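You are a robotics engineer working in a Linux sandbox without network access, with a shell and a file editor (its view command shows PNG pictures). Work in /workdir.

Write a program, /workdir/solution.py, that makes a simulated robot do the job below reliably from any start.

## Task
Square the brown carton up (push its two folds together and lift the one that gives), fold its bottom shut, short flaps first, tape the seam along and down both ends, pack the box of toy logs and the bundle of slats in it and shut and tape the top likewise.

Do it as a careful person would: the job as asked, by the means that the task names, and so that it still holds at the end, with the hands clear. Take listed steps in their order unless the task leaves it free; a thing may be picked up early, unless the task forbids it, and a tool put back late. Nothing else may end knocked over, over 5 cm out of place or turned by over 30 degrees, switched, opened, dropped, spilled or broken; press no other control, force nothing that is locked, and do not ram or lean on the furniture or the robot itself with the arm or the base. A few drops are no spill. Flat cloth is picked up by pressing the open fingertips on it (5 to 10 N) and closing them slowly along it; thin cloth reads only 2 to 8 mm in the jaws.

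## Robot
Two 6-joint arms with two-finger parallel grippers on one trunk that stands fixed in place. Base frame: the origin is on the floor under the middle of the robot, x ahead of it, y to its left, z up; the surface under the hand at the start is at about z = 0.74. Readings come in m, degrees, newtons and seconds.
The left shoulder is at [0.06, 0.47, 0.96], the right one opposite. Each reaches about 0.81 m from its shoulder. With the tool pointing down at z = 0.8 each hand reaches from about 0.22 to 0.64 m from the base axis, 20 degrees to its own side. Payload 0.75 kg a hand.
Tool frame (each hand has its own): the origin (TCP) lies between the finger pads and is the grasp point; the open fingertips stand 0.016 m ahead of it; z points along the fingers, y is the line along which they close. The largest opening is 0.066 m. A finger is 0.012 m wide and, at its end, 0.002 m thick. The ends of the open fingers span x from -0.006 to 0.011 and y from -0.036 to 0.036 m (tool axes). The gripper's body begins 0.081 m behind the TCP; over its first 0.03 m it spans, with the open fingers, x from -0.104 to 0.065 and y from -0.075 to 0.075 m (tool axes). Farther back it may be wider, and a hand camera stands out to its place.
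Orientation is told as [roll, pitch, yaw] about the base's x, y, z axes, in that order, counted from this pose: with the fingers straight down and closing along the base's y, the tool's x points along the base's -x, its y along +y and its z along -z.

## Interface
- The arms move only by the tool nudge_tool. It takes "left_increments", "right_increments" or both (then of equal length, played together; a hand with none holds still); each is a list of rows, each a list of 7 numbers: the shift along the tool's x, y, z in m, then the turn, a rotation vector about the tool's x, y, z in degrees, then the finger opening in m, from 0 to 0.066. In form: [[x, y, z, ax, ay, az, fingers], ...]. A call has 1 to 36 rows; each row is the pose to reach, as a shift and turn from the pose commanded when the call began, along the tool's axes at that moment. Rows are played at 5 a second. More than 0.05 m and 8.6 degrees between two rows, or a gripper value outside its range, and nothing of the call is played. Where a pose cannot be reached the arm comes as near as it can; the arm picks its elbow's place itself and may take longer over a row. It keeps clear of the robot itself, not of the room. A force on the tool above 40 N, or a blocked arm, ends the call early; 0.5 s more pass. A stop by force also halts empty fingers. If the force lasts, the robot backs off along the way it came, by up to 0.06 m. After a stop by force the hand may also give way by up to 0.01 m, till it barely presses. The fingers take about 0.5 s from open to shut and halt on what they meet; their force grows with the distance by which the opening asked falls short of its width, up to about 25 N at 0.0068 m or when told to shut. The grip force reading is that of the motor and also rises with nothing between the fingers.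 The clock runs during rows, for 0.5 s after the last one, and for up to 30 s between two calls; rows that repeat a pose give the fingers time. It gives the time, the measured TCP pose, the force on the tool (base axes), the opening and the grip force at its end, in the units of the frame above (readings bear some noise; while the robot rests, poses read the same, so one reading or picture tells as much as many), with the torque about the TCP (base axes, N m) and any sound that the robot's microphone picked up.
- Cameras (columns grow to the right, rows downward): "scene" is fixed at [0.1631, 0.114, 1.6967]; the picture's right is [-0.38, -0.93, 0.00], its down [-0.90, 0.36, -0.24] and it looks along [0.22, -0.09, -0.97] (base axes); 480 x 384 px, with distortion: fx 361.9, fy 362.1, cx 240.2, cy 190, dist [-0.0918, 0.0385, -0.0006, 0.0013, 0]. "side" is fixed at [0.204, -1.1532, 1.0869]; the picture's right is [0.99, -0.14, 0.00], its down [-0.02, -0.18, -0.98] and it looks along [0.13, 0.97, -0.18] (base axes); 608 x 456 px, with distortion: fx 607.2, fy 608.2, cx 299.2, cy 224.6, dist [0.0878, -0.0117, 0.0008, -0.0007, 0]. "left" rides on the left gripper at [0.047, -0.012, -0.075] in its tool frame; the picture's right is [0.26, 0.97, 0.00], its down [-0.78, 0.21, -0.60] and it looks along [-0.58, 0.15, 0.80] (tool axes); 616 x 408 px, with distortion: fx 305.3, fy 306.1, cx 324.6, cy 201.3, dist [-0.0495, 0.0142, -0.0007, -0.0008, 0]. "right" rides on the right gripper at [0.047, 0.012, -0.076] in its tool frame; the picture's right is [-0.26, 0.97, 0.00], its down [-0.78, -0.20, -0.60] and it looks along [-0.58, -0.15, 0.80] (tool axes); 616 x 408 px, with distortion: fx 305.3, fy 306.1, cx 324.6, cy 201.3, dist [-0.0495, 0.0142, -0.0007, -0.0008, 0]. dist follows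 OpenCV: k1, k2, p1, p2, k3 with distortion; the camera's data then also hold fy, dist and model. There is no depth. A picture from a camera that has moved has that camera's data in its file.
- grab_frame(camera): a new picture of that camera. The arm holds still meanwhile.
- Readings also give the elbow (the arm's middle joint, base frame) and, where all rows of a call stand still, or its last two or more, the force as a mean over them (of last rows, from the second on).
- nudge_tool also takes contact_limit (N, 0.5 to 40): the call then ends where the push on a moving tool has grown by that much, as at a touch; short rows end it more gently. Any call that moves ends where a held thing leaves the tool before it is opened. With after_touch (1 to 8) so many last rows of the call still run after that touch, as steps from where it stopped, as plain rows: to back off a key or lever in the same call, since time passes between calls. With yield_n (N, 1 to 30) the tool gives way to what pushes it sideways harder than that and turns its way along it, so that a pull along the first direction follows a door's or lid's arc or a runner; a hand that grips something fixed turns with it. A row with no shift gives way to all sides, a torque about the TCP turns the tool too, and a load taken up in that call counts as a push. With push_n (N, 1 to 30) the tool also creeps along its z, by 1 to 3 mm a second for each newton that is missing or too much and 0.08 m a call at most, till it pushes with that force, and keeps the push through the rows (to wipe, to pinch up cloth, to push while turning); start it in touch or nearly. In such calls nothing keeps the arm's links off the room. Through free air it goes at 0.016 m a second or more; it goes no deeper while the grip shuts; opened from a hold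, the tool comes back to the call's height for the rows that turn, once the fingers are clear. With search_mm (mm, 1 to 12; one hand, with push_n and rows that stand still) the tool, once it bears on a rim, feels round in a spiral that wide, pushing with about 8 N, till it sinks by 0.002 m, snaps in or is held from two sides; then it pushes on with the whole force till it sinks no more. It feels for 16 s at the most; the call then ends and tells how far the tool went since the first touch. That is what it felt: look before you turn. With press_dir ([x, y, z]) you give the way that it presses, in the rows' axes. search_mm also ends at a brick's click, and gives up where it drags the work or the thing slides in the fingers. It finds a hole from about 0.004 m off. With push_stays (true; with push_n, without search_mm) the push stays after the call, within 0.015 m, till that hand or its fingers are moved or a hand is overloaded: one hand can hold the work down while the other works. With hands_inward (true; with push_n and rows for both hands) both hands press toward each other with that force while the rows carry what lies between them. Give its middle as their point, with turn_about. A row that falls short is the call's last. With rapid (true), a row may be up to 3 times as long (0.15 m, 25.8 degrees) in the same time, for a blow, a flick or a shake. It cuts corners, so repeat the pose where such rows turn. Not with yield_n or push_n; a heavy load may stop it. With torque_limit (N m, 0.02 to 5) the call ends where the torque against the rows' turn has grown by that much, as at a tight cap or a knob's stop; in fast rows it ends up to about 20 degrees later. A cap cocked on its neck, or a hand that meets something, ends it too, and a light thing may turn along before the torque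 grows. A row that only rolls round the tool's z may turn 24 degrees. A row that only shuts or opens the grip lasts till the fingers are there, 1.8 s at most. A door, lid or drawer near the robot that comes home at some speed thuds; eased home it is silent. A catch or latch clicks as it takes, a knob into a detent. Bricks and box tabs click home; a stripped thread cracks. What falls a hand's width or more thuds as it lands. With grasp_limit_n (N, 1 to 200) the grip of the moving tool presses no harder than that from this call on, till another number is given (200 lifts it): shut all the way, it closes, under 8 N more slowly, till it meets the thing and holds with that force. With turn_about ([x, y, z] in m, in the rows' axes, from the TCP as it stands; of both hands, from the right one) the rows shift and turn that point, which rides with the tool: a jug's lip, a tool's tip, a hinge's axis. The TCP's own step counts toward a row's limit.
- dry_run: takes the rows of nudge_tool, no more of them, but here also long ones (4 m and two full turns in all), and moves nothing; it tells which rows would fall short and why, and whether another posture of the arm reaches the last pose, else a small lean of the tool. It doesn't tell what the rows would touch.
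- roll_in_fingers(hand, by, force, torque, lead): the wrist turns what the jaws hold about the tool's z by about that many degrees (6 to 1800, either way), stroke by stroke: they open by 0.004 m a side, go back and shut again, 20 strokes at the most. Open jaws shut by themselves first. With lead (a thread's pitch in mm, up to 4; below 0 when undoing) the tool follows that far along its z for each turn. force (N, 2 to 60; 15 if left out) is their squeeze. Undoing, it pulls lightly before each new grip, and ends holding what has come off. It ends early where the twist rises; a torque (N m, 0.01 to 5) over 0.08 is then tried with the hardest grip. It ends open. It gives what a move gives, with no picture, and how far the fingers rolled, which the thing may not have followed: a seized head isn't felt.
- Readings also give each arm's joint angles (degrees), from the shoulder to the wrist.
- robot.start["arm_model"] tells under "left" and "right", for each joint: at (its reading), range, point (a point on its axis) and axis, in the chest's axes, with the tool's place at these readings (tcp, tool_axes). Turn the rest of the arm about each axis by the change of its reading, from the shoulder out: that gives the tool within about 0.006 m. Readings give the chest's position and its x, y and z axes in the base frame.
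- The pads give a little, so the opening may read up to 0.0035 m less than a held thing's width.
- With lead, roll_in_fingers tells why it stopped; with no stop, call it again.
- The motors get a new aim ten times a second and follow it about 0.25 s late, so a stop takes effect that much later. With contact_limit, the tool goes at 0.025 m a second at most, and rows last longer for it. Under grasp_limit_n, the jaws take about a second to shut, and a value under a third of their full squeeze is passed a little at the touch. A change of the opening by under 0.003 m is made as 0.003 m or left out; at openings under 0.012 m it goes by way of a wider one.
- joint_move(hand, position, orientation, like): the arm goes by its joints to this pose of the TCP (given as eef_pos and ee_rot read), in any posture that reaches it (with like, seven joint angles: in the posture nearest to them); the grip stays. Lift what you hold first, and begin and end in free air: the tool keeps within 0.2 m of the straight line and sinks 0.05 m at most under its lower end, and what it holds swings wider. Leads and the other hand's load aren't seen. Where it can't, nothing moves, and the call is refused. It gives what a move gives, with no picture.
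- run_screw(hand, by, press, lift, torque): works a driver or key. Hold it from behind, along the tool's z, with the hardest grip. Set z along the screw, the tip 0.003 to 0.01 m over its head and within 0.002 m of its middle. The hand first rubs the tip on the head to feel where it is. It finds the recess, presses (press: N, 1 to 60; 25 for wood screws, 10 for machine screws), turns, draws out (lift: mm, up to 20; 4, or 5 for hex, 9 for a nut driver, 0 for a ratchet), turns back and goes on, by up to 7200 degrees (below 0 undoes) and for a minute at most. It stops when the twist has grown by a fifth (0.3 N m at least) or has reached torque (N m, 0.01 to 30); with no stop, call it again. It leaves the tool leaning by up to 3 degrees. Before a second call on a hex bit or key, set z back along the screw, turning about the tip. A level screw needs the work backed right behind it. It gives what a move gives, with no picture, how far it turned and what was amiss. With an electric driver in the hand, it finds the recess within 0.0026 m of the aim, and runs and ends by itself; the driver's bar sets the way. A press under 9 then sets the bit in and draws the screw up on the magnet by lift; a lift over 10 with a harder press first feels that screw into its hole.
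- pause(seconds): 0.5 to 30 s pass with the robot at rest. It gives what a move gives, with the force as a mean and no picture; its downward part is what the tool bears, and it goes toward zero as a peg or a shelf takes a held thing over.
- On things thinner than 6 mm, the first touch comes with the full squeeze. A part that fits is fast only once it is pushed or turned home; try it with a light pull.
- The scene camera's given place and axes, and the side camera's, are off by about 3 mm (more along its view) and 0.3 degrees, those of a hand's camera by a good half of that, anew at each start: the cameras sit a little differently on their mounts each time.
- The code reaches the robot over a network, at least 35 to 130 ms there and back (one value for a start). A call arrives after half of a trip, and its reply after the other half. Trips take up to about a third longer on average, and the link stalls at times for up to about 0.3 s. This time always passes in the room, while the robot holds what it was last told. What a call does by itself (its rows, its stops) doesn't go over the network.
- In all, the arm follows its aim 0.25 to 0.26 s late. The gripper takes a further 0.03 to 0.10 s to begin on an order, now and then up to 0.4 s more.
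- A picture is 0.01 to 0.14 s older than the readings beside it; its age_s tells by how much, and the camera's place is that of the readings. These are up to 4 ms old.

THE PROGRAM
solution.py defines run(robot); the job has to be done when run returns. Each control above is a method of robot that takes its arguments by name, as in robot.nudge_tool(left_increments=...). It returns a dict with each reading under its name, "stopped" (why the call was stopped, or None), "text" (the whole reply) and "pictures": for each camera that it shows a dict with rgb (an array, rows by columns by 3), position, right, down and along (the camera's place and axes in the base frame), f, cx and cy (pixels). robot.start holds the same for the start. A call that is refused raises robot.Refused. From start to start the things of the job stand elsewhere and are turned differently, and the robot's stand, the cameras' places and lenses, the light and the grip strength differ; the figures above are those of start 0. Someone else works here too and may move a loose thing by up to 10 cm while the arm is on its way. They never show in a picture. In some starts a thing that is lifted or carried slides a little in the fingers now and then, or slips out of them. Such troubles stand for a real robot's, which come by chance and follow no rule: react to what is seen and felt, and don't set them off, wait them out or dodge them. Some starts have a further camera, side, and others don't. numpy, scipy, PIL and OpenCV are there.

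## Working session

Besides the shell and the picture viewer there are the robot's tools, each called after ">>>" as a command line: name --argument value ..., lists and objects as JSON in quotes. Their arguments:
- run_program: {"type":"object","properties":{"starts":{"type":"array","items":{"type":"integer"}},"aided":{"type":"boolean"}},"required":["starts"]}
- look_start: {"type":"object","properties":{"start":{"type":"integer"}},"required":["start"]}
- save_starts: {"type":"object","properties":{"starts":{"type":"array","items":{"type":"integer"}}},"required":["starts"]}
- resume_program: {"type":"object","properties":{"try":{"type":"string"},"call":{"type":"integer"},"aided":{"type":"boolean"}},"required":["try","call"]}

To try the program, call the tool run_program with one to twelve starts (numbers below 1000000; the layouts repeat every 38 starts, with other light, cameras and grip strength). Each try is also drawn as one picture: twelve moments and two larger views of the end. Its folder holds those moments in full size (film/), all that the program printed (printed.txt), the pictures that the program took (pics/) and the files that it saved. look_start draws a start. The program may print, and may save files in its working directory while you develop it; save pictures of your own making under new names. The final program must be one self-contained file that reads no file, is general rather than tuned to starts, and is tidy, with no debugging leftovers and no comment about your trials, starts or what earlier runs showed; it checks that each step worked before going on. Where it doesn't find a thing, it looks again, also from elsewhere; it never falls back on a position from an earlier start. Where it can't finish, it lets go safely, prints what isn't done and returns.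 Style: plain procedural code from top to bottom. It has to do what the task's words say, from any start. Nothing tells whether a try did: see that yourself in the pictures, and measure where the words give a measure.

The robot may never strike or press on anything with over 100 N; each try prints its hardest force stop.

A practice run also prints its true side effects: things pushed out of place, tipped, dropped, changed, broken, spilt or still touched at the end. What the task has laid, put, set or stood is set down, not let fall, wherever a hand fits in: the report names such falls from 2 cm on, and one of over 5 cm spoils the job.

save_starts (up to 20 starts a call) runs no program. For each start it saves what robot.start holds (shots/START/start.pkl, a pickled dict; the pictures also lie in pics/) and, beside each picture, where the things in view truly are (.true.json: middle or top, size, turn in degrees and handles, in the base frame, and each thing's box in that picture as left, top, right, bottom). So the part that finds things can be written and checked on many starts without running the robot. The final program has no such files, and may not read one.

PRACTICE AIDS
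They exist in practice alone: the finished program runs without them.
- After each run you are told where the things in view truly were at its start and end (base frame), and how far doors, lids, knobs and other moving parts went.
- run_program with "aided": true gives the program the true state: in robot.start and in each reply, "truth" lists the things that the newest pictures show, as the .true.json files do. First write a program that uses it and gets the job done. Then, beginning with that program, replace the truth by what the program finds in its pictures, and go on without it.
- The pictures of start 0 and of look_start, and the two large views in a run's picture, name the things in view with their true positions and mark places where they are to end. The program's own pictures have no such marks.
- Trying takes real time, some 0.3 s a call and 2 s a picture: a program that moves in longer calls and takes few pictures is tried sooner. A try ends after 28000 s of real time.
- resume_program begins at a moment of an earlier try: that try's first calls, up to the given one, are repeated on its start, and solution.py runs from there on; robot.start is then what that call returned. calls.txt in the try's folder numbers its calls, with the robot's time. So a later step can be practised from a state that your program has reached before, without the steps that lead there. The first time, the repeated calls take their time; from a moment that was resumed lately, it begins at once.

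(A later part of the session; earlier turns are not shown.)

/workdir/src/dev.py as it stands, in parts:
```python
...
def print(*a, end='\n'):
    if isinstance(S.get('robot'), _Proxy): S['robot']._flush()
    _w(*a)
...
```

```bash
cd /workdir && ls runs/099_start32 | head -80 && grep -n "" runs/099_start32/log.txt | sed -n 1,100p | cut -c1-220
```

```text
calls.txt
film
film.png
log.pkl
log.txt
p0003_scene.json
p0003_scene.png
p0005_left.json
p0005_left.png
p0007_left.json
p0007_left.png
p0009_left.json
p0009_left.png
p0011_left.json
p0011_left.png
p0014_right.json
p0014_right.png
p0016_right.json
p0016_right.png
p0018_right.json
p0018_right.png
p0020_right.json
p0020_right.png
p0024_scene.json
p0024_scene.png
p0025_left.json
p0025_left.png
p0026_right.json
p0026_right.png
p0029_scene.json
p0029_scene.png
p0030_left.json
p0030_left.png
p0031_right.json
p0031_right.png
p0047_scene.json
p0047_scene.png
p0048_left.json
p0048_left.png
p0049_right.json
p0049_right.png
p0052_scene.json
p0052_scene.png
p0053_left.json
p0053_left.png
p0054_right.json
p0054_right.png
p0060_scene.json
p0060_scene.png
p0061_left.json
p0061_left.png
p0062_right.json
p0062_right.png
p0065_scene.json
p0065_scene.png
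p0066_left.json
p0066_left.png
p0067_right.json
p0067_right.png
p0081_scene.json
p0081_scene.png
p0082_left.json
p0082_left.png
p0083_right.json
p0083_right.png
p0086_scene.json
p0086_scene.png
p0087_left.json
p0087_left.png
p0088_right.json
p0088_right.png
p0105_scene.json
p0105_scene.png
p0106_left.json
p0106_left.png
p0107_right.json
p0107_right.png
p0111_scene.json
p0111_scene.png
p0112_left.json
1:== get_bearings
2:#1 t2 | l [357 419 1122] e[-3 -1 2] a1.1 F[-5 1 -6] w66.0
3:#2 t4 | r [360 -421 1125] e[0 -1 5] a1.0 F[1 0 -5] w66.0
4:#4 t7 | l [299 369 1040] e[1 0 0] a0.5 F[6 2 0] w66.0
5:#6 t11 | l [342 290 1034] e[1 1 6] a1.1 F[0 0 3] w66.0
6:#8 t14 | l [340 179 926] e[0 -2 6] a0.8 F[0 -1 5] w66.0
7:#10 t17 | l [417 141 1164] e[-2 3 6] a0.9 F[-7 7 -7] w66.0
8:#12 t19 | l [361 270 1182] e[1 0 2] a0.6 F[0 -2 -3] w66.0
9:#13 t22 | r [300 -369 1040] e[1 0 0] a0.8 F[6 -3 0] w66.0
10:#15 t26 | r [342 -287 1028] e[2 2 0] a0.6 F[5 5 1] w66.0
11:#17 t28 | r [339 -180 926] e[0 2 6] a1.0 F[-2 0 6] w66.0
12:#19 t32 | r [418 -142 1164] e[-1 -4 6] a1.0 F[-8 -9 -9] w66.0
13:#21 t35 | r [458 -390 1151] e[-1 1 0] a0.2 F[-12 -1 -9] w66.0
14:#22 t37 | l [360 269 1183] e[0 -1 3] a0.5 F[-3 1 -1] w66.0
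15:#23 t38 | r [460 -390 1150] e[0 0 0] a0.1 F[7 1 6] w66.0
16:cal 0.16 36 work [ 395 -158  740] [ 1.4 -0.2  0.1 -3.4 -1.1  0.7] [ 0.2  0.1 -0.4 -0.9  0.8  0.8]
17:== square_up
18:  FIND carton162 pics 24-26 [79/16/49 57/26/46 89/4/17] 1.3s -> None || bb=0 rb=-0 | C[ 484 -148  746] y88 logs[397 136 761 109   0] slats[575 123 755 -20   0] gun[ 563 -412  769   -1    0]
19:  FIND carton0 pics 24-26 [94/0/1 94/0/2 91/0/0] 0.3s -> [486 -80] y88 w1 f[] err[ 0 -2] -0.0 || bb=0 rb=-0 | C[ 484 -148  746] y88
20:  FIND logs pics 24-26 [87/1/0 82/5/0 86/5/0] -> [399 135] y-71 err[ 2 -1] -0.1
21:  FIND slats pics 24-26 [71/0/0 70/2/0 79/1/0] -> [577 122] y-20 err[ 2 -1] 0.2
22:  FIND gun pics 24-26 [78/2/0 76/4/0 0/0/0] -> [ 471 -430] y0 err[ 1 -1] 1.3
23:-- open_tube
24:#27 t43 | l [490 46 857] e[-1 0 -1] a0.2 F[-10  8  0] w55.8
25:#28 t46 | r [477 -345 865] e[0 0 1] a0.2 F[2 0 4] w56.0
26:#32 t48 | l [490 48 768] e[-1 1 -2] a0.4 F[2 -2 3] w55.8 | r [477 -347 773] e[0 -1 2] a0.3 F[2 1 2] w56.0
27:#33 t48 | l [489 48 761] e[-2 2 -3] a0.4 F[-6 4 4] w55.8 | r [477 -347 766] e[0 -2 1] a0.3 F[2 2 3] w56.0
28:#34 t49 | l [490 49 761] e[-1 2 -1] a0.4 F[-7 6 5] w55.6 | r [477 -347 762] e[0 -2 0] a0.3 F[0 0 3] w56.0
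29:#35 t50 | l [491 48 762] e[0 1 1] a0.3 F[-14 10  6] w55.4 | r [476 -347 760] e[-1 -2 0] a0.4 F[1 0 4] w56.0
30:#36 t51 | l [492 47 761] e[1 1 3] a0.3 F[-10  9  6] w55.3 | r [476 -347 759] e[-1 -1 1] a0.4 F[-3 0 7] w55.7
31:#37 t52 | r [476 -347 759] e[-1 -1 3] a0.4 F[-5 -1 10] w55.4
32:  TABLE {'left': np.float64(3.8), 'right': np.float64(1.9)}
33:#38 t53 | l [490 37 762] e[-1 0 0] a0.3 F[-12 10  3] w55.8 | r [477 -336 765] e[0 0 0] a0.3 F[-8 -2 2] w56.0
34:#39 t54 | l [491 32 761] e[1 2 -1] a0.3 F[16 -4 1] w55.7 | r [478 -330 766] e[1 -1 0] a0.2 F[1 -8 0] w56.0
35:#40 t57 | l [491 34 761] e[1 2 -1] a0.4 F[15 -1 1] w55.6 | r [479 -328 808] e[1 -3 0] a0.5 F[9 -11 -3] w56.0
36:#41 t57 | l [491 34 761] e[0 2 -1] a0.4 F[-2 17 2] w55.6 | r [478 -327 809] e[0 -3 1] a0.3 F[9 -13 -2] w56.0
37:#42 t61 | l [492 46 762] e[1 0 0] a0.2 F[13 -10 -3] w55.8 | r [477 -344 766] e[0 1 0] a0.2 F[8 2 -5] w56.0
38:Trouble: the folds of the carton don't give
39:-- let_go
40:#43 t65 | r [477 -350 1058] e[0 -2 -2] a0.2 F[-1 0 -5] w56.0
41:#44 t70 | l [455  86 1061] e[0 0 1] a0.2 F[-13 10 -7] w55.8
42:== square_up
43:#45 t73 | l [361 268 1180] e[1 -2 0] a0.2 F[9 -6 7] w64.8
44:#46 t74 | r [457 -389 1151] e[-3 1 1] a0.2 F[-7 -1 -6] w66.0
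45:  FIND carton162 pics 47-49 [79/16/49 56/26/47 95/3/19] 1.7s -> None || bb=0 rb=0 | C[ 478 -169  746] y89 leaflet[844 -60 873 -89   0]
46:  FIND carton0 pics 47-49 [94/0/4 93/0/4 97/0/3] 0.3s -> [ 479 -102] y89 w1 f[] err[ 0 -3] 0.4 || bb=0 rb=0 | C[ 478 -169  746] y89
47:  FIND logs pics 47-49 [86/2/0 81/6/0 87/5/0] -> [399 135] y-71 err[ 2 -1] -0.1
48:  FIND slats pics 47-49 [71/0/0 68/1/0 83/0/0] -> [577 122] y-20 err[ 2 -1] 0.1
49:  FIND gun pics 47-49 [80/2/0 77/4/0 0/0/0] -> [ 471 -430] y0 err[ 1 -1] 1.5
50:-- drag_flat
51:#50 t81 | l [477 -66 876] e[1 0 0] a0.2 F[-8 10 1] w0.0
52:#51 t84 | r [477 -274 877] e[0 0 0] a0.2 F[2 0 4] w0.0
53:#55 t86 | l [476 -67 785] e[0 -1 -1] a0.2 F[-7 10 4] w0.0 | r [475 -274 785] e[-1 0 -1] a0.2 F[0 1 3] w0.0
54:#56 t88 | l [459 -66 772] e[3 1 4] a0.4 F[10 -11  2] w0.0 | r [459 -273 772] e[3 1 4] a0.6 F[10 3 2] w0.0
55:#57 t90 | l [457 -68 878] e[1 -2 2] a0.3 F[3 -4 -3] w0.0 | r [454 -273 876] e[-2 1 0] a0.3 F[1 1 -5] w0.0
56:== square_up
57:#58 t93 | l [358 269 1181] e[-2 -1 1] a0.4 F[0 0 -4] w65.8
58:#59 t95 | r [459 -390 1148] e[-1 0 -2] a0.3 F[-11 -1 -7] w66.0
59:  FIND carton162 pics 60-62 [77/18/49 55/29/46 93/3/18] 1.6s -> None || bb=0 rb=0 | C[ 460 -167  746] y90
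60:  FIND carton0 pics 60-62 [95/0/2 94/0/3 94/0/0] 0.3s -> [ 458 -100] y90 w1 f[] err[-2 -3] 0.2 || bb=0 rb=0 | C[ 460 -167  746] y90
61:  FIND logs pics 60-62 [87/1/0 83/4/0 87/5/0] -> [399 135] y-71 err[ 2 -1] -0.0
62:  FIND slats pics 60-62 [71/0/0 71/2/0 81/0/0] -> [576 121] y-19 err[ 1 -2] 0.7
63:  FIND gun pics 60-62 [78/2/0 77/3/0 27/0/0] -> [ 471 -430] y0 err[ 1 -1] 1.1
64:-- open_tube
65:#63 t101 | l [457 27 859] e[-1 0 1] a0.3 F[-9 9 2] w53.8
66:#64 t104 | r [458 -362 865] e[0 2 1] a0.3 F[2 -1 4] w56.0
67:#68 t106 | l [457 27 769] e[0 0 -1] a0.3 F[1 -2 3] w53.8 | r [459 -366 771] e[0 -1 0] a0.3 F[2 1 2] w56.0
68:#69 t107 | l [456 29 762] e[-1 1 -3] a0.5 F[-4 4 3] w53.8 | r [458 -366 765] e[0 -1 1] a0.2 F[2 0 4] w56.0
69:#70 t108 | l [457 28 762] e[0 1 -1] a0.5 F[-4 4 4] w53.7 | r [458 -366 762] e[0 -1 0] a0.2 F[2 1 4] w56.0
70:#71 t108 | l [457 28 762] e[0 1 1] a0.5 F[-6 5 6] w53.5 | r [457 -366 760] e[-1 -1 0] a0.4 F[-2 0 3] w56.0
71:#72 t109 | l [459 27 761] e[2 0 3] a0.5 F[-1 3 7] w53.9 | r [457 -366 759] e[-1 -1 0] a0.3 F[-2 -1 6] w55.7
72:#73 t110 | r [457 -366 759] e[-1 -1 2] a0.3 F[-4 -2 11] w55.4
73:  TABLE {'left': np.float64(3.6), 'right': np.float64(1.4)}
74:#74 t112 | l [457 17 761] e[0 0 -1] a0.2 F[-11 10  4] w53.8 | r [460 -355 767] e[2 0 0] a0.4 F[-7 -2 1] w56.0
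75:#75 t113 | l [459 13 761] e[1 2 -1] a0.1 F[14 -3 0] w53.8 | r [459 -349 767] e[1 0 0] a0.4 F[4 -8 0] w56.0
76:#76 t115 | l [448  3 762] e[-9 -10 -1] a1.0 F[12 -9 -2] w54.1 | r [454 -331 809] e[-4 12 1] a1.1 F[6 2 -5] w56.0
77:Trouble: a fingertip has slid off its fold
78:-- let_go
79:#77 t120 | r [459 -351 1061] e[1 -2 1] a0.2 F[0 1 -5] w56.0
80:#78 t125 | l [425  57 1061] e[1 1 1] a0.2 F[-6 4 -6] w53.8
81:== square_up
82:#79 t127 | l [360 271 1180] e[0 1 0] a0.4 F[7 -5 6] w65.8
83:#80 t128 | r [459 -390 1150] e[-1 0 0] a0.5 F[-11 -2 -7] w65.9
84:  FIND carton162 pics 81-83 [74/16/48 53/29/47 96/0/19] 1.6s -> None || bb=0 rb=0 | C[ 458 -180  746] y92
85:  FIND carton0 pics 81-83 [96/0/3 94/0/4 96/0/2] 0.3s -> [ 454 -113] y92 w2 f[] err[-3 -3] -0.1 || bb=0 rb=0 | C[ 458 -180  746] y92
86:  FIND logs pics 81-83 [87/2/0 82/5/0 86/5/0] -> [399 135] y-71 err[ 2 -1] -0.2
87:  FIND slats pics 81-83 [69/0/0 68/2/0 82/0/0] -> [577 122] y-20 err[ 2 -1] 0.4
88:  FIND gun pics 81-83 [79/2/0 76/4/0 0/0/0] -> [ 471 -430] y0 err[ 1 -1] 1.4
89:-- open_tube
90:#84 t135 | l [449 12 858] e[-1 -1 -1] a0.3 F[-9 10 0] w53.8
91:#85 t138 | r [463 -377 865] e[0 0 1] a0.3 F[2 -1 4] w53.9
92:#89 t140 | l [450 15 769] e[0 1 -1] a0.2 F[-3 2 2] w53.8 | r [463 -379 771] e[0 -1 0] a0.2 F[2 0 3] w53.9
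93:#90 t141 | l [449 17 762] e[-1 3 -3] a0.7 F[-6 6 3] w53.8 | r [462 -379 764] e[-1 -1 0] a0.1 F[3 0 4] w53.9
94:#91 t142 | l [449 17 761] e[-1 3 -1] a0.7 F[-10 10  6] w53.6 | r [462 -379 762] e[-1 -1 -1] a0.2 F[2 0 4] w53.9
95:#92 t142 | l [450 16 761] e[0 3 1] a0.5 F[-9 10 8] w53.5 | r [461 -379 759] e[-2 -1 -1] a0.2 F[-2 0 4] w53.9
96:#93 t143 | l [450 16 761] e[1 2 2] a0.2 F[-11 11  7] w53.5 | r [461 -379 759] e[-2 -1 1] a0.2 F[-6 -1 9] w53.6
97:#94 t144 | r [461 -379 759] e[-1 -1 3] a0.1 F[-9 -2 12] w53.3
98:  TABLE {'left': np.float64(3.5), 'right': np.float64(1.5)}
99:#95 t146 | l [451  5 761] e[1 1 0] a0.1 F[-9 10 2] w53.8 | r [463 -369 763] e[0 -1 -1] a0.4 F[-3 -1 0] w56.2
100:#96 t147 | l [451  0 761] e[1 2 -1] a0.3 F[12 -3 1] w53.9 | r [463 -363 763] e[0 -1 -1] a0.4 F[2 -8 1] w56.2
```

View /workdir/runs/099_start32/film.png

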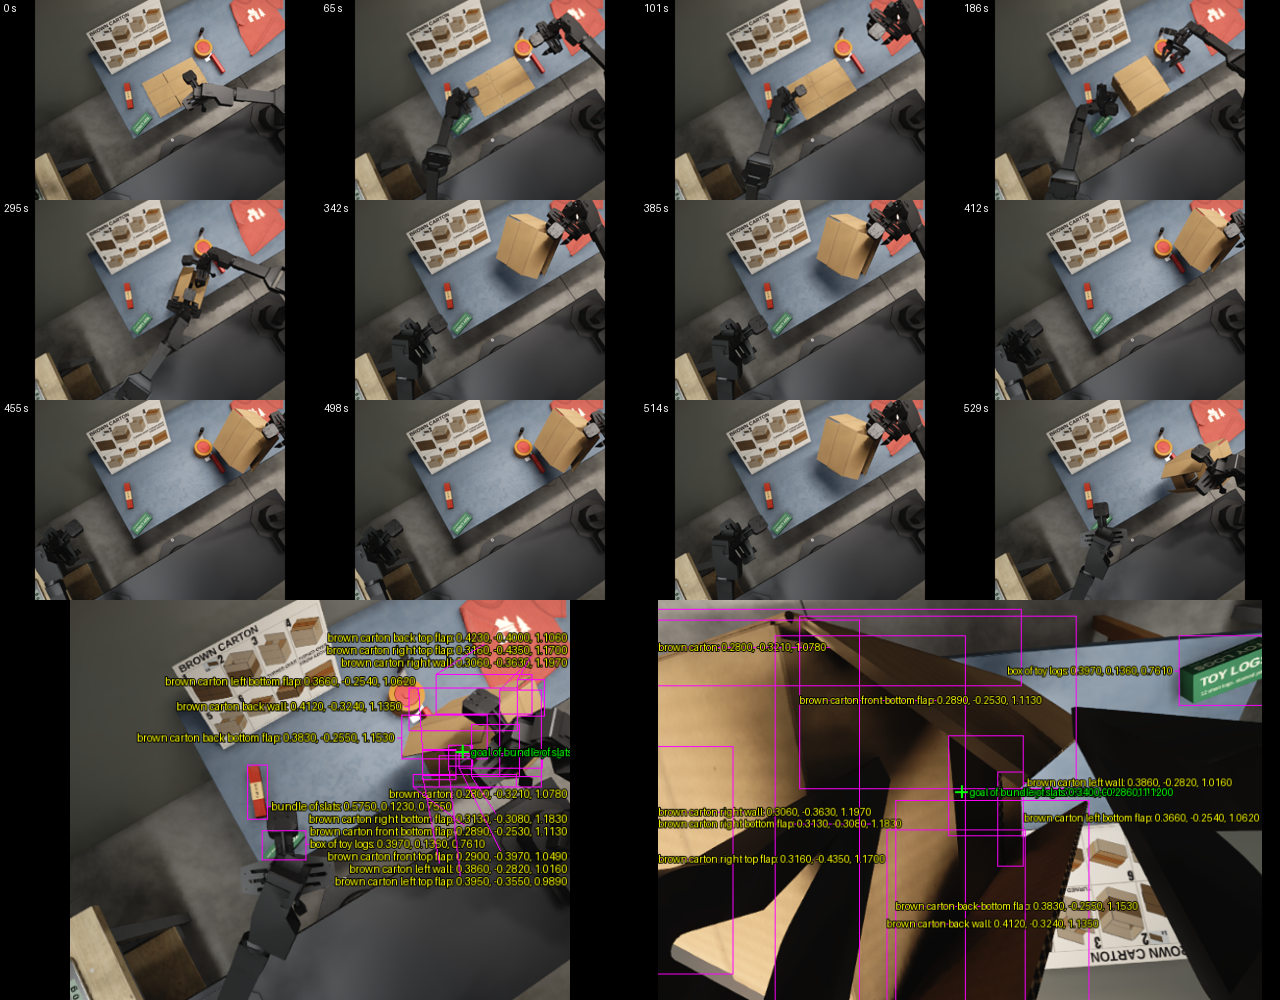

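```bash
cd /workdir && grep -n "" runs/099_start32/log.txt | sed -n 100,215p | cut -c1-230; ls runs/099_start32/film
```

```text
100:#96 t147 | l [451  0 761] e[1 2 -1] a0.3 F[12 -3 1] w53.9 | r [463 -363 763] e[0 -1 -1] a0.4 F[2 -8 1] w56.2
101:#97 t149 | l [451  1 761] e[1 1 -1] a0.5 F[13 -2 1] w53.9 | r [461 -356 806] e[-1 0 0] a0.3 F[2 -9 -4] w56.2
102:#98 t156 | l [455 -32 786] e[4 7 -4] a0.7 F[11 -4 -6] w53.9 | r [460 -272 899] e[1 0 3] a0.2 F[-8 -6 18] w54.7
103:#99 t158 | l [450 39 928] e[1 1 1] a0.3 F[8 -7 -2] w66.0
104:#100 t164 | r [463 -179 852] e[8 -14  1] a1.4 F[-10 -11 16] w53.8
105:#101 t170 | r [460 -323 895] e[-1 0 0] a0.1 F[10 2 -2] w53.8
106:#102 t171 | r [461 -339 952] e[-1 -1 1] a0.1 F[0 0 -6] w53.8
107:== square_up
108:#103 t173 | l [359 270 1179] e[-1 0 -1] a0.4 F[0 -1 -4] w66.0
109:#104 t175 | r [459 -390 1149] e[-1 0 -1] a0.4 F[-11 -1 -8] w63.8
110:  FIND carton162 pics 105-107 [99/0/45 94/0/36 89/0/42] 1.4s -> None || bb=0 rb=0 | C[ 462 -145  813] y92
111:  FIND carton0 pics 105-107 [95/0/0 92/0/4 86/0/9] 0.3s -> [ 459 -138] y91 w84 f[] err[-3 -3] -0.6 || bb=0 rb=0 | C[ 462 -145  813] y92
112:  FIND logs pics 105-107 [87/2/0 82/5/0 62/2/0] -> [399 135] y-71 err[ 2 -1] 0.3
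113:  FIND slats pics 105-107 [70/0/0 71/1/0 68/1/0] -> [577 121] y-20 err[ 2 -2] -0.1
114:  FIND gun pics 105-107 [79/2/0 28/1/0 34/0/0] -> [ 471 -430] y0 err[ 1 -1] 1.4
115:-- carry
116:#108 t181 | l [451  2 992] e[-1 -1 12] a1.2 F[-6 3 0] w66.0
117:#109 t183 | l [451  2 992] e[-1 -1 12] a1.1 F[0 0 2] w0.0
118:#110 t186 | r [470 -295 978] e[-1 -1 0] a0.4 F[2 0 3] w63.8
119:#114 t188 | l [451  3 840] e[-1 0 0] a0.1 F[2 -1 3] w0.0 | r [472 -295 839] e[2 -1 1] a0.2 F[-9 -1 3] w63.8
120:#115 t190 | l [457 -21 840] e[5 3 0] a0.6 F[-9 21 4] w0.0 | r [472 -269 839] e[2 -2 1] a0.4 F[-8 -14  5] w64.4
121:#116 t197 | l [344 -51 930] e[-1 -1 -1] a0.3 F[1 -2 -1] w0.0 | r [493 -251 925] e[2 -1 1] a0.9 F[6 -8 -4] w64.4
122:#117 t201 | l [328 -30 865] e[-1 -1 1] a0.2 F[5 -7 -5] w0.0 | r [507 -271 860] e[-1 0 1] a0.1 F[-10  1  3] w63.8
123:#118 t203 | l [328 -31 1007] e[0 -2 2] a0.4 F[0 0 -4] w0.0 | r [508 -272 1000] e[0 0 0] a0.2 F[-2 1 -5] w63.8
124:== square_up
125:#119 t207 | l [357 271 1183] e[-3 1 3] a0.7 F[-9 4 -8] w0.0
126:#120 t208 | l [357 271 1183] e[-3 1 3] a0.6 F[-5 2 -6] w66.0
127:#121 t213 | r [460 -390 1149] e[0 0 -1] a0.2 F[14 2 8] w63.8
128:  FIND carton162 pics 122-124 [84/2/0 93/1/3 95/1/5] 1.7s -> [ 401 -161] y133 w85 f[2 0 2] err[-2 -2] 0.2 || bb=0 fb=0 lb=0 rb=0 lw=83 | C[ 403 -159  856] y133
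129:== close_side 162
130:  FIND carton162 pics 122-124 [84/2/0 93/1/3 95/1/5] 1.6s -> [ 401 -161] y133 w85 f[2 0 2] err[-2 -2] 0.2 || bb=0 fb=0 lb=0 rb=0 lw=83 | C[ 403 -159  856] y133
131:  SHUT 0.89 124 True
132:-- is_taped
133:#125 t219 | l [251  -4 1009] e[-2 0 -1] a0.3 F[-2 8 -1] w66.0
134:#126 t220 | l [251 -3 928] e[-2 1 -2] a0.5 F[0 -2 3] w66.0
135:#128 t222 | l [252  -4 1010] e[-1 0 0] a0.3 F[0 0 -4] w66.0
136:  CLOSEUP 162 left 127 [0.   0.   0.   0.02 0.01]
137:  IS_TAPED False
138:-- slide
139:-- carry
140:#129 t225 | l [302 -52 1017] e[0 -2 14] a1.4 F[-1 -1 2] w66.0
141:#130 t226 | l [301 -51 1015] e[-1 -1 12] a1.4 F[1 -3 2] w0.0
142:#131 t228 | r [500 -268 1009] e[-1 1 3] a0.5 F[-16 -2 -3] w63.8
143:#135 t231 | l [301 -49 862] e[-1 0 -1] a0.3 F[2 -2 2] w0.0 | r [499 -266 867] e[-1 3 1] a0.3 F[4 0 3] w63.8
144:#136 t233 | l [320 -70 863] e[0 -1 0] a0.3 F[-12 15  5] w0.0 | r [484 -251 866] e[2 -2 0] a0.6 F[20 -5 -3] w63.9
145:#137 t236 | l [318 -64 862] e[0 0 -1] a0.3 F[1 -5 -5] w0.0 | r [477 -250 870] e[3 -2 3] a0.9 F[3 -6 0] w63.9
146:#138 t238 | l [300 -43 863] e[0 0 0] a0.5 F[4 -9 -5] w0.0 | r [491 -268 866] e[0 0 0] a0.2 F[-14 -2  2] w63.8
147:#139 t240 | l [299 -43 1005] e[-1 0 -1] a0.3 F[-1 -1 -5] w0.0 | r [492 -270 1010] e[1 -1 1] a0.3 F[-1 1 -6] w63.8
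148:== close_side 162
149:#140 t243 | l [362 268 1173] e[2 -2 -7] a1.1 F[-1 0 -6] w0.0
150:#141 t244 | l [362 268 1175] e[2 -2 -5] a0.8 F[5 -2 3] w66.0
151:#142 t246 | r [460 -387 1151] e[0 3 1] a0.3 F[0 0 -6] w63.8
152:  FIND carton162 pics 143-145 [84/2/0 93/1/3 95/1/3] 1.8s -> [ 395 -157] y131 w91 f[2 0 1] err[-2 -1] 0.6 || bb=0 fb=0 lb=0 rb=0 lw=89 | C[ 397 -156  856] y131
153:  SHUT 0.90 145 True
154:-- is_taped
155:#146 t250 | l [254  5 1010] e[1 0 0] a0.2 F[-3 9 -2] w66.0
156:#147 t252 | l [252  4 930] e[-1 -1 0] a0.2 F[1 -1 3] w66.0
157:#149 t253 | l [252  5 1010] e[-1 0 1] a0.2 F[0 0 -4] w66.0
158:  CLOSEUP 162 left 148 [0.   0.02 0.01 0.   0.  ]
159:  IS_TAPED False
160:#150 t256 | l [359 269 1181] e[-1 -1 1] a0.2 F[-7 5 -8] w66.0
161:  FIND gun pics 151-153 [80/2/0 14/3/0 0/0/0] -> [ 471 -431] y0 err[ 1 -2] 1.4
162:-- fold_short_flaps
163:#154 t259 | l [300 -48 1024] e[-2 2 -1] a0.3 F[-4 10 -3] w57.0
164:#155 t261 | r [488 -263 1028] e[0 1 3] a0.3 F[-14 -4 -4] w55.8
165:#159 t263 | l [301 -51 969] e[-1 1 0] a0.2 F[3 -4 3] w57.0 | r [487 -263 969] e[0 0 0] a0.3 F[2 0 4] w55.8
166:#160 t268 | l [339 -91 903] e[1 0 -4] a0.3 F[4 -4 11] w57.0 | r [449 -221 902] e[-4 3 -5] a0.6 F[1 2 7] w55.8
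167:#161 t271 | l [303 -52 970] e[1 -1 1] a0.5 F[4 -10 -1] w57.0 | r [488 -263 970] e[0 0 1] a0.2 F[-14 -2 -2] w55.8
168:-- fold_long_flaps
169:#162 t274 | l [385 -51 946] e[0 1 -2] a0.5 F[-5 10 -2] w64.0 | r [404 -263 949] e[-1 0 0] a0.3 F[11 2 0] w65.8
170:#163 t276 | l [383 -63 924] e[2 -1 2] a3.7 F[-2 8 23] w64.4 | r [407 -251 923] e[-1 2 1] a2.4 F[-10 -2 20] w64.4
171:#164 t280 | l [366 -80 923] e[6 0 -2] a0.6 F[10 -11 23] w49.1 | r [423 -230 921] e[-8 5 -5] a2.3 F[-14  0 21] w49.4
172:#165 t283 | r [414 -220 933] e[-21 34  2] a6.1 F[0 20 5] w64.0
173:#166 t284 | r [416 -216 924] e[-19 36 14] a7.2 F[-5 15 31] w65.4
174:#167 t287 | l [358 -61 927] e[3 0 -4] a0.5 F[-6 10 3] w64.5
175:#168 t288 | l [357 -63 913] e[2 -1 2] a0.6 F[-6 11 15] w64.6
176:#169 t295 | l [363 -101 970] e[1 0 0] a0.2 F[-6 11 -2] w63.8
177:#170 t298 | l [360 -108 929] e[3 0 8] a0.9 F[-2 5 25] w63.6
178:#171 t300 | r [501 -327 999] e[-1 -1 -1] a0.3 F[-13  0 -3] w65.7
179:#172 t304 | r [461 -390 1150] e[1 0 0] a0.5 F[0 1 -6] w65.7
180:  FIND carton162 pics 173-174 [46/49/36 94/0/66] 1.6s -> None || bb=46 fb=46 lb=88 rb=88 bt=-1 ft=-1 lt=-13 lw=88 | C[ 494 -342 1047] y172
181:  SHUT 1.13 174 True
182:-- take_gun
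183:#175 t306 | r [461 -390 1151] e[1 0 1] a0.3 F[1 0 -5] w65.7
184:#176 t309 | r [512 -420 994] e[0 0 0] a0.1 F[-4 -1 -3] w65.7 stopped in row 9 (right hand): the force on the tool passed its limit at 48 N (the readings are from after the stop); the commanded pose is now the measured one
185:Trouble: stopped in row 9 (right hand): the force on the tool passed its limit at 48 N (the readings are from after the stop); the commanded pose is now the measured one
186:-- let_go
187:#177 t310 | r [503 -416 1057] e[-1 2 -3] a0.8 F[1 0 -6] w65.7
188:#178 t314 | l [344 -95 1054] e[-2 0 -6] a0.5 F[-7 14 -6] w63.8
189:== close_side 162
190:#179 t317 | l [362 266 1180] e[2 -4 0] a0.3 F[-1 0 -4] w63.8
191:#180 t320 | r [462 -389 1149] e[2 1 -1] a0.6 F[-12 -2 -10] w65.7
192:  FIND carton162 pics 181-183 [59/35/46 25/60/20 86/0/45] 2.0s -> None || bb=35 fb=35 lb=85 rb=85 bt=-1 ft=-1 lt=2 lw=90 | C[ 502 -310 1068] y133
193:#184 t324 | l [422 398 1120] e[2 -2 0] a0.5 F[1 0 5] w63.8
194:#185 t326 | r [383 -547 1118] e[3 3 -2] a0.7 F[9 -3 5] w65.7
195:  FIND carton162 pics 186-188 [66/17/54 26/31/24 80/1/34] 1.8s -> None || bb=35 fb=35 lb=85 rb=85 bt=-1 ft=-1 lt=2 lw=90 | C[ 446 -496 1030] y117
196:#189 t330 | l [302 139 1148] e[2 -1 -2] a0.6 F[-6 8 -7] w63.8
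197:#190 t332 | r [282 -280 1181] e[2 0 1] a0.6 F[-5 -4 -8] w65.7
198:  FIND carton162 pics 191-193 [43/0/33 0/26/0 86/0/62] 1.7s -> None || bb=35 fb=35 lb=85 rb=85 bt=-1 ft=-1 lt=2 lw=90 | C[ 346 -326 1093] y41
199:Trouble: the carton isn't to be seen as it should be
200:-- let_go
201:#194 t336 | r [281 -278 1196] e[1 2 1] a0.7 F[-5 -5 -9] w65.7
202:#195 t337 | l [300 138 1163] e[1 -2 -2] a0.6 F[-6 8 -8] w63.8
203:== close_side 162
204:#196 t339 | l [361 268 1179] e[1 -2 -1] a0.6 F[-1 -1 -6] w63.8
205:#197 t342 | r [462 -388 1148] e[2 2 -2] a1.0 F[-12 -2 -10] w65.7
206:  FIND carton162 pics 198-200 [54/43/46 23/62/22 85/1/45] 1.8s -> None || bb=35 fb=35 lb=85 rb=85 bt=-1 ft=-1 lt=2 lw=90 | C[ 502 -310 1066] y133
207:#201 t345 | l [420 398 1120] e[0 -2 0] a0.5 F[2 0 4] w63.8
208:#202 t347 | r [381 -547 1119] e[1 3 -1] a0.9 F[10 -3 4] w65.7
209:  FIND carton162 pics 203-205 [63/21/54 26/28/28 83/0/47] 1.7s -> None || bb=35 fb=35 lb=85 rb=85 bt=-1 ft=-1 lt=2 lw=90 | C[ 444 -496 1030] y118
210:#206 t351 | l [301 139 1146] e[1 -1 -4] a0.5 F[-6 8 -7] w63.8
211:#207 t354 | r [284 -278 1182] e[4 2 2] a0.6 F[-5 -5 -10] w65.7
212:  FIND carton162 pics 208-210 [44/0/33 0/26/0 85/0/60] 1.7s -> None || bb=35 fb=35 lb=85 rb=85 bt=-1 ft=-1 lt=2 lw=90 | C[ 348 -324 1094] y42
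213:Trouble: the carton isn't to be seen as it should be
214:-- let_go
215:#211 t357 | r [282 -277 1197] e[2 3 2] a0.6 F[-5 -6 -10] w65.7
00_0s.png
01_65s.png
02_101s.png
03_186s.png
04_295s.png
05_342s.png
06_385s.png
07_412s.png
08_455s.png
09_498s.png
10_514s.png
11_529s.png
```

```bash
cd /workdir && python3 -c "
import cv2,numpy as np
d='runs/099_start32/'
a=[cv2.imread(d+n) for n in ('p0174_right.png','p0183_right.png','p0173_scene.png','film/04_295s.png')]
a=[cv2.resize(x,(700,int(x.shape[0]*700/x.shape[1]))) for x in a]
for i in (0,1): a[i]=np.clip(255*(a[i]/255.)**0.6,0,255).astype(np.uint8)
h=max(x.shape[0] for x in a[2:]); a[2:]=[cv2.copyMakeBorder(x,0,h-x.shape[0],0,0,0) for x in a[2:]]
cv2.imwrite('v/a.png',np.vstack([np.hstack(a[:2]),np.hstack(a[2:])]))"
```

```text
(no output)
```

View /workdir/v/a.png

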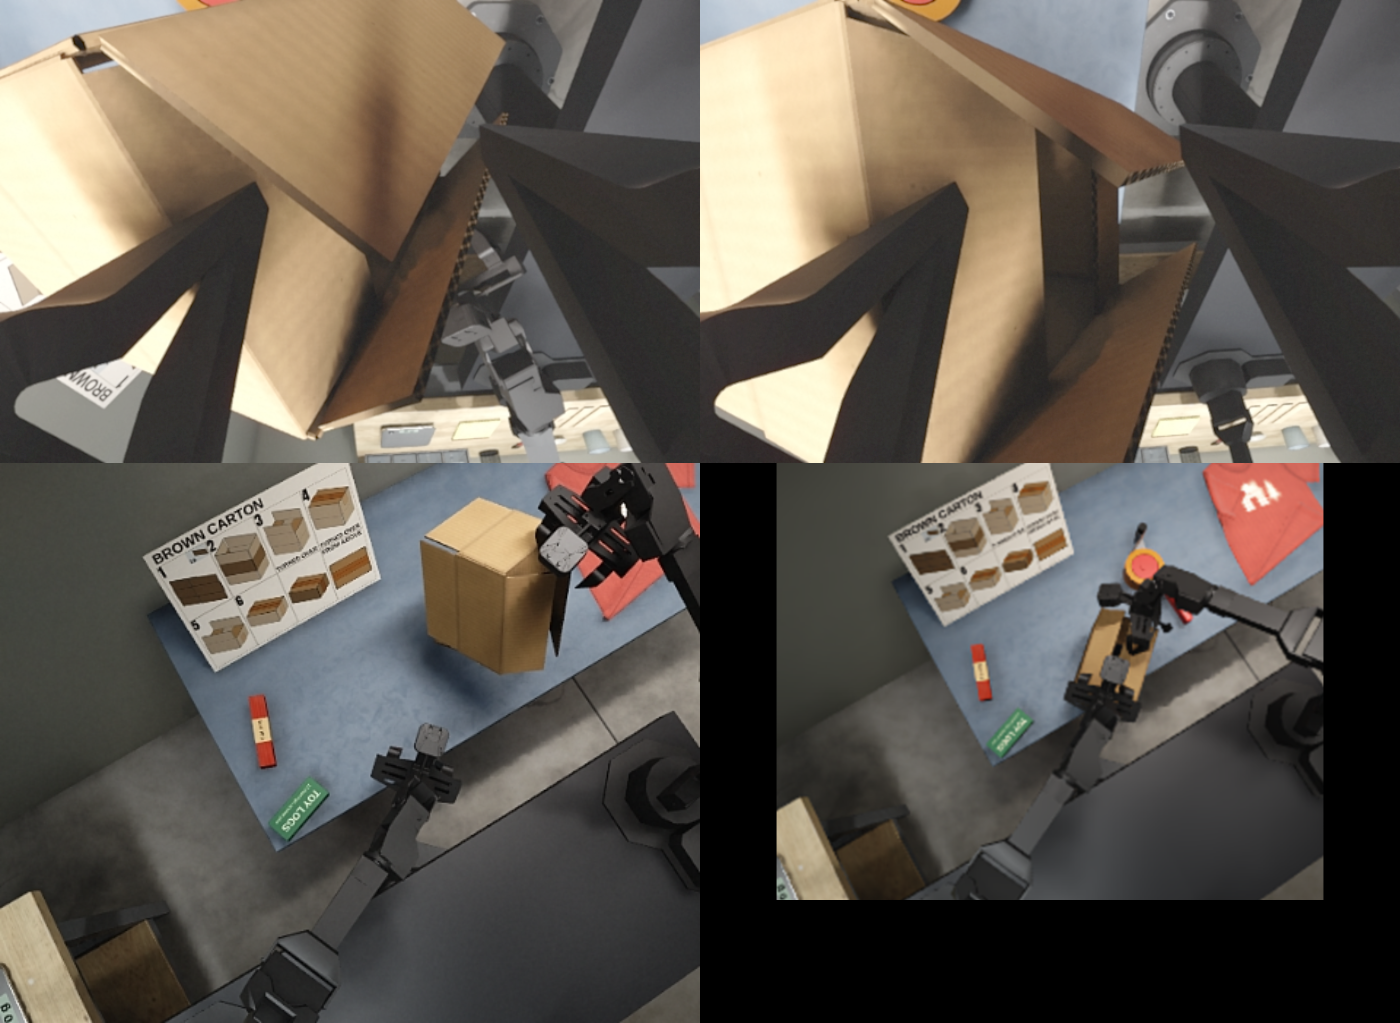

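```bash
cd /workdir && cat > tools/fl.py <<'E'
import glob,re,sys
for d in sorted(glob.glob('runs/*')):
    n=int(d.split('/')[1][:3])
    if n<int(sys.argv[1]): continue
    try: L=open(d+'/log.txt').read().split('\n')
    except: continue
    top=None
    for i,l in enumerate(L):
        if l.startswith('== close_side'): top=l.split()[-1]
        if l.startswith('-- fold_long_flaps'):
            o=''
            for k in (2,3,4,5,6,7):
                if i+k<len(L) and L[i+k].startswith('#'):
                    o+=' |'+' '.join('%s%s z%s'%(m[0],' '.join(m[1].split()).join('[]'),m[2].split()[-1]) for m in re.findall(r'([lr]) \[[^\]]*\] e\[([^\]]*)\] a\S+ F\[([^\]]*)\]',L[i+k]))+('STOP' if 'stopped' in L[i+k] else '')
            print(d[5:].replace('_start','/'),top,o)
E
python3 tools/fl.py 95 | cut -c1-190
```

```text
095/0 162  |l[1 0 0] z23 r[-1 2 -1] z19 |l[3 0 -4] z24 r[-7 4 -5] z19 |r[-4 4 -1] z5 |r[-3 2 -3] z23 |l[5 2 -2] z4 |l[2 1 -2] z14
095/5 162  |l[1 -1 2] z21 r[-1 1 -1] z20 |l[4 0 -3] z26 r[-5 4 -5] z18 |r[-5 4 -1] z6 |r[-3 1 -2] z25 |l[5 0 -2] z3 |l[2 1 0] z18
097/1 162  |l[1 -1 4] z24 r[-2 1 0] z20 |l[3 -2 -1] z30 r[-5 4 -4] z19 |r[-4 3 0] z6 |r[-3 1 -1] z26 |l[3 0 -2] z4 |l[2 0 2] z19
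097/1 92  |l[5 -1 11] z29 r[1 3 6] z27 |l[4 -1 6] z25 r[-6 3 2] z28 |r[-4 4 0] z4 |r[-3 2 -1] z27 |l[4 0 0] z6 |l[3 1 3] z19
097/11 162  |l[0 -1 0] z23 r[-1 1 -1] z17 |l[5 0 -4] z22 r[-8 4 -6] z17 |r[-4 4 0] z6 |r[-3 2 -3] z24 |l[5 1 -2] z4 |l[1 -1 -2] z14
097/11 92  |l[3 0 6] z25 r[-1 2 5] z26 |l[6 2 1] z22 r[-6 2 1] z26 |r[-4 4 -1] z3 |r[-2 2 -2] z25 |l[6 1 0] z6 |l[1 1 0] z17
097/12 162  |l[1 -1 2] z24 r[-1 2 1] z22 |l[3 -2 -2] z26 r[-6 4 -4] z20 |r[-5 4 0] z5 |r[-2 4 0] z26 |l[3 0 -2] z3 |l[1 0 2] z16
097/12 92  |l[4 -1 9] z27 r[-1 3 8] z29 |l[4 -2 5] z27 r[-2 4 4] z27 |r[-5 4 -1] z4 |r[-4 2 1] z31 |l[4 0 -1] z5 |l[1 1 2] z20
097/15 162  |l[1 -2 1] z23 r[-2 3 1] z21 |l[4 0 -2] z25 r[-8 5 -4] z19 |r[-4 5 -1] z6 |r[-2 3 0] z27 |l[3 0 -3] z3 |l[1 0 1] z20
097/15 92  |l[3 -1 8] z26 r[0 4 8] z30 |l[2 -3 5] z23 r[-8 3 4] z30 |r[-5 3 0] z6 |r[-3 2 1] z29 |l[4 0 0] z6 |l[2 1 2] z18
097/18 162  |l[2 0 1] z21 r[-1 1 1] z19 |l[3 -1 -2] z26 r[-6 4 -3] z20 |r[-4 2 0] z5 |r[-3 0 0] z27 |l[3 1 -3] z4 |l[1 0 0] z16
097/18 92  |l[3 0 8] z27 r[0 3 7] z29 |l[3 -1 4] z26 r[-4 2 3] z29 |r[-5 3 -1] z4 |r[-3 1 1] z29 |l[5 1 -1] z6 |l[3 1 1] z19
097/2 162  |l[-1 -2 -1] z20 r[-2 0 -1] z17 |l[5 1 -6] z23 r[-7 3 -6] z18 |r[-4 4 -1] z6 |r[-2 2 -2] z26 |l[4 1 -3] z3 |l[0 0 -2] z17
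097/2 92  |l[2 0 6] z24 r[-1 2 5] z25 |l[0 -1 1] z23 r[-6 2 0] z24 |r[-4 4 0] z3 |r[-3 2 -1] z22 |l[5 1 -1] z5 |l[2 2 -1] z17
097/3 162  |l[-1 -2 0] z23 r[-1 2 1] z19 |l[1 -2 -4] z27 r[-6 3 -3] z19 |r[-4 4 0] z6 |r[-1 2 -1] z26 |l[4 1 -3] z4 |l[1 0 -1] z16
097/3 92  |l[2 -1 6] z27 r[0 3 7] z28 |l[1 -1 2] z23 r[-4 3 4] z29 |r[-4 4 -1] z5 |r[-3 1 0] z27 |l[6 1 0] z6 |l[2 1 0] z18
097/32 162  |l[1 -1 2] z24 r[-1 2 1] z20 |l[5 0 -2] z30 r[-6 5 -3] z22 |r[-4 6 0] z6 |r[-3 5 0] z27 |l[3 0 -3] z4 |l[1 0 2] z20
097/6 162  |l[0 -1 -1] z21 r[-1 1 -2] z19 |l[3 0 -5] z24 r[-7 4 -7] z17 |r[-3 2 0] z5 |r[-2 1 -4] z22 |l[4 1 -4] z2 |l[1 1 -2] z14
097/6 92  |l[4 0 6] z25 r[0 3 4] z24 |l[3 -1 1] z22 r[-4 2 0] z25 |r[-4 3 0] z4 |r[-3 1 -3] z19 |l[5 1 -1] z5 |l[1 1 -1] z19
097/8 162  |l[0 -1 1] z23 r[-1 1 0] z21 |l[4 0 -4] z24 r[-5 5 -4] z20 |r[-5 4 -1] z4 |r[-3 4 -1] z25 |l[4 1 -2] z4 |l[1 0 -1] z15
097/8 92  |l[3 -1 7] z28 r[-1 3 7] z28 |l[1 -2 3] z24 r[-6 4 3] z27 |r[-6 4 -1] z4 |r[-4 1 0] z28 |l[5 1 0] z6 |l[2 1 0] z18
099/0 162  |l[1 -1 0] z21 r[-1 2 -1] z19 |l[4 0 -3] z23 r[-5 5 -4] z20 |r[-3 3 -1] z5 |r[-2 1 -3] z24 |l[6 1 -2] z3 |l[3 0 -2] z14
099/0 92  |l[3 0 6] z27 r[0 3 5] z26 |l[1 0 1] z29 r[-5 1 1] z27 |r[-4 3 0] z3 |r[-3 1 -2] z24 |l[6 1 -1] z5 |l[3 2 0] z17
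099/13 162  |l[1 -2 0] z22 r[-2 4 -2] z17 |l[8 1 -5] z26 r[-8 7 -6] z18 |r[-4 3 -1] z6 |r[-2 1 -3] z25 |l[5 1 -3] z3 |l[2 2 -1] z13
099/14 162  |l[-1 -2 0] z22 r[-1 1 -1] z19 |l[4 0 -4] z25 r[-5 4 -6] z19 |r[-4 3 1] z5 |r[-2 1 -2] z23 |l[5 0 -2] z3 |l[2 0 -1] z15
099/14 92  |l[3 -1 7] z27 r[0 3 6] z28 |l[2 -1 2] z24 r[-5 3 2] z26 |r[-5 3 1] z4 |r[-3 2 -1] z27 |l[6 1 0] z6 |l[3 2 0] z20
099/16 162  |l[2 0 1] z22 r[-2 2 -1] z19 |l[4 0 -4] z27 r[-6 4 -6] z17 |r[-4 4 -1] z5 |r[-2 2 -2] z25 |l[4 0 -3] z2 |l[2 0 0] z14
099/16 92  |l[3 0 8] z27 r[-1 4 6] z26 |l[3 -1 3] z24 r[-5 2 1] z26 |r[-5 4 0] z4 |r[-3 2 -1] z23 |l[6 0 0] z7 |l[3 1 2] z19
099/17 162  |l[-1 -1 -2] z21 r[-2 2 -1] z18 |l[6 2 -6] z24 r[-6 4 -5] z18 |r[-4 4 -1] z6 |r[-3 3 -3] z26 |l[6 1 -3] z2 |l[2 0 -3] z14
099/17 92  |l[2 0 5] z25 r[-1 3 5] z25 |l[1 0 0] z24 r[-7 3 1] z27 |r[-4 4 0] z4 |r[-2 2 -2] z24 |l[6 1 -1] z5 |l[2 0 -2] z16
099/20 162  |l[0 -1 2] z20 r[-2 3 2] z21 |l[5 -1 -3] z27 r[-7 7 -3] z21 |r[-5 5 0] z6 |r[-3 3 0] z29 |l[5 1 -2] z3 |l[2 1 0] z14
099/32 162  |l[2 -1 2] z23 r[-1 2 1] z20 |l[6 0 -2] z23 r[-8 5 -5] z21 |r[-21 34 2] z5 |r[-19 36 14] z31 |l[3 0 -4] z3 |l[2 -1 2] z15
099/4 162  |l[0 0 -1] z23 r[-2 3 0] z19 |l[4 0 -5] z22 r[-6 5 -4] z18 |r[-5 4 -1] z6 |r[-3 2 -2] z24 |l[5 2 -4] z2 |l[2 1 -2] z16
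099/4 92  |l[2 -1 5] z25 r[0 3 7] z27 |l[3 -1 2] z24 r[-3 3 2] z26 |r[-5 4 -2] z3 |r[-3 2 -1] z28 |l[7 1 -1] z7 |l[3 1 -1] z16
099/5 162  |l[0 0 2] z23 r[-2 1 0] z19 |l[4 1 -3] z24 r[-6 4 -5] z20 |r[-4 3 -1] z5 |r[-2 2 -2] z28 |l[5 0 -2] z3 |l[3 0 0] z16
099/5 92  |l[3 0 8] z27 r[1 3 6] z28 |l[6 1 4] z26 r[-3 3 3] z26 |r[-4 4 -1] z4 |r[-2 3 0] z28 |l[7 1 1] z6 |l[4 1 2] z18
099/7 162  |l[0 -1 1] z22 r[-1 2 1] z21 |l[4 1 -4] z26 r[-7 5 -4] z20 |r[-24 34 0] z5 |r[0 0 1] z2STOP
099/7 92  |l[3 0 7] z28 r[0 3 7] z28 |l[2 -1 4] z25 r[-4 3 4] z29 |r[-4 3 0] z4 |r[-2 1 1] z28 |l[6 1 0] z6 |l[3 1 1] z17
```

```bash
cd /workdir && python3 -c "
import cv2,numpy as np
d='runs/099_start32/'
a=[cv2.imread(d+n) for n in ('p0174_right.png','p0183_right.png','p0145_right.png','p0193_right.png')]
a=[cv2.resize(x[100:240,150:330],None,fx=4,fy=4,interpolation=cv2.INTER_CUBIC) for x in a]
a=[np.clip(255*(x/255.)**0.6,0,255).astype(np.uint8) for x in a]
cv2.imwrite('v/a.png',np.vstack([np.hstack(a[:2]),np.hstack(a[2:])]))"; grep -n -A14 "fold_long_flaps" runs/099_start7/log.txt | head -40 | cut -c1-250
```

```text
95:-- fold_long_flaps
96-#98 t179 | l [348 -43 950] e[0 1 1] a0.1 F[-5 10 0] w66.0 | r [390 -251 949] e[1 1 0] a0.4 F[11 2 -1] w65.6
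97-#99 t181 | l [344 -55 923] e[0 -1 1] a2.6 F[-2 8 22] w64.2 | r [391 -239 923] e[-1 2 1] a3.0 F[-9 -2 21] w64.3
98-#100 t186 | l [329 -74 922] e[4 1 -4] a0.4 F[6 -8 26] w49.0 | r [405 -215 922] e[-7 5 -4] a2.1 F[-14  1 20] w49.9
99-#101 t188 | r [394 -204 931] e[-24 34  0] a6.3 F[-2 23 5] w63.5
100-#102 t190 | r [399 -201 926] e[0 0 1] a0.1 F[0 -1 2] w65.9 stopped in row 5 (right hand): the force on the tool passed its limit at 40 N (the readings are from after the stop); the commanded pose is now the measured one
101-Trouble: stopped in row 5 (right hand): the force on the tool passed its limit at 40 N (the readings are from after the stop); the commanded pose is now the measured one
102--- let_go
103-#103 t193 | r [403 -205 1057] e[0 0 -3] a0.9 F[-5 -2 -5] w66.0
104-#104 t196 | l [319 -70 1052] e[-2 -2 -8] a1.0 F[0 1 -5] w52.1
105-== close_side 162
106-#105 t199 | l [361 267 1179] e[1 -3 -1] a0.9 F[-8  5 -10] w66.0
107-#106 t201 | r [460 -389 1150] e[0 1 0] a0.8 F[-12 -1 -10] w66.0
108-  FIND carton162 pics 107-109 [89/2/0 88/2/3 85/1/9] 1.5s -> [ 373 -170] y141 w88 f[35 50 91] err[5 0] -1.3 || bb=36 fb=35 lb=85 rb=85 ft=1 lw=90 | C[ 368 -170  856] y142
109-  SHUT 1.34 109 True
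--
446:-- fold_long_flaps
447-#400 t714 | l [341 -45 879] e[1 2 0] a0.3 F[-4 9 2] w65.7 | r [376 -255 877] e[0 0 -2] a0.2 F[6 0 1] w65.9
448-#401 t717 | l [340 -57 860] e[3 0 7] a3.1 F[-3 11 28] w64.0 | r [380 -242 860] e[0 3 7] a2.7 F[-10 -5 28] w64.0
449-#402 t721 | l [319 -77 860] e[2 -1 4] a1.7 F[4 -9 25] w50.3 | r [396 -222 860] e[-4 3 4] a2.4 F[-7 0 29] w51.5
450-#403 t724 | r [401 -240 862] e[-4 3 0] a0.9 F[5 4 4] w65.1
451-#404 t725 | r [404 -241 841] e[-2 1 1] a1.2 F[5 0 28] w65.7
452-#405 t728 | l [317 -57 861] e[6 1 0] a0.7 F[-2 9 6] w66.0
453-#406 t730 | l [313 -58 841] e[3 1 1] a0.4 F[-6 16 17] w66.0
454-#407 t736 | l [321 -97 899] e[-1 1 0] a0.2 F[-5 11 2] w66.0
455-#408 t739 | l [320 -102 853] e[3 3 2] a0.6 F[-6 19 24] w66.0
456-#409 t742 | r [477 -310 930] e[-1 0 0] a0.4 F[-13 -2 -2] w64.1
457-#410 t745 | r [459 -390 1149] e[-1 0 -1] a0.1 F[0 0 -6] w64.1
458-  FIND carton92 pics 411-412 [64/2/0 94/0/0] 1.0s -> [ 359 -149] y134 w91 f[91 91 90] err[8 1] 1.2 || bt=90 ft=90 lt=90 rt=90 lw=90 | C[ 351 -150  787] y133 logs[ 363 -161  768  135    0] slats[ 363 -161  804  -46    0]
459-  SHUT 0.97 412 True
460--- take_gun
```

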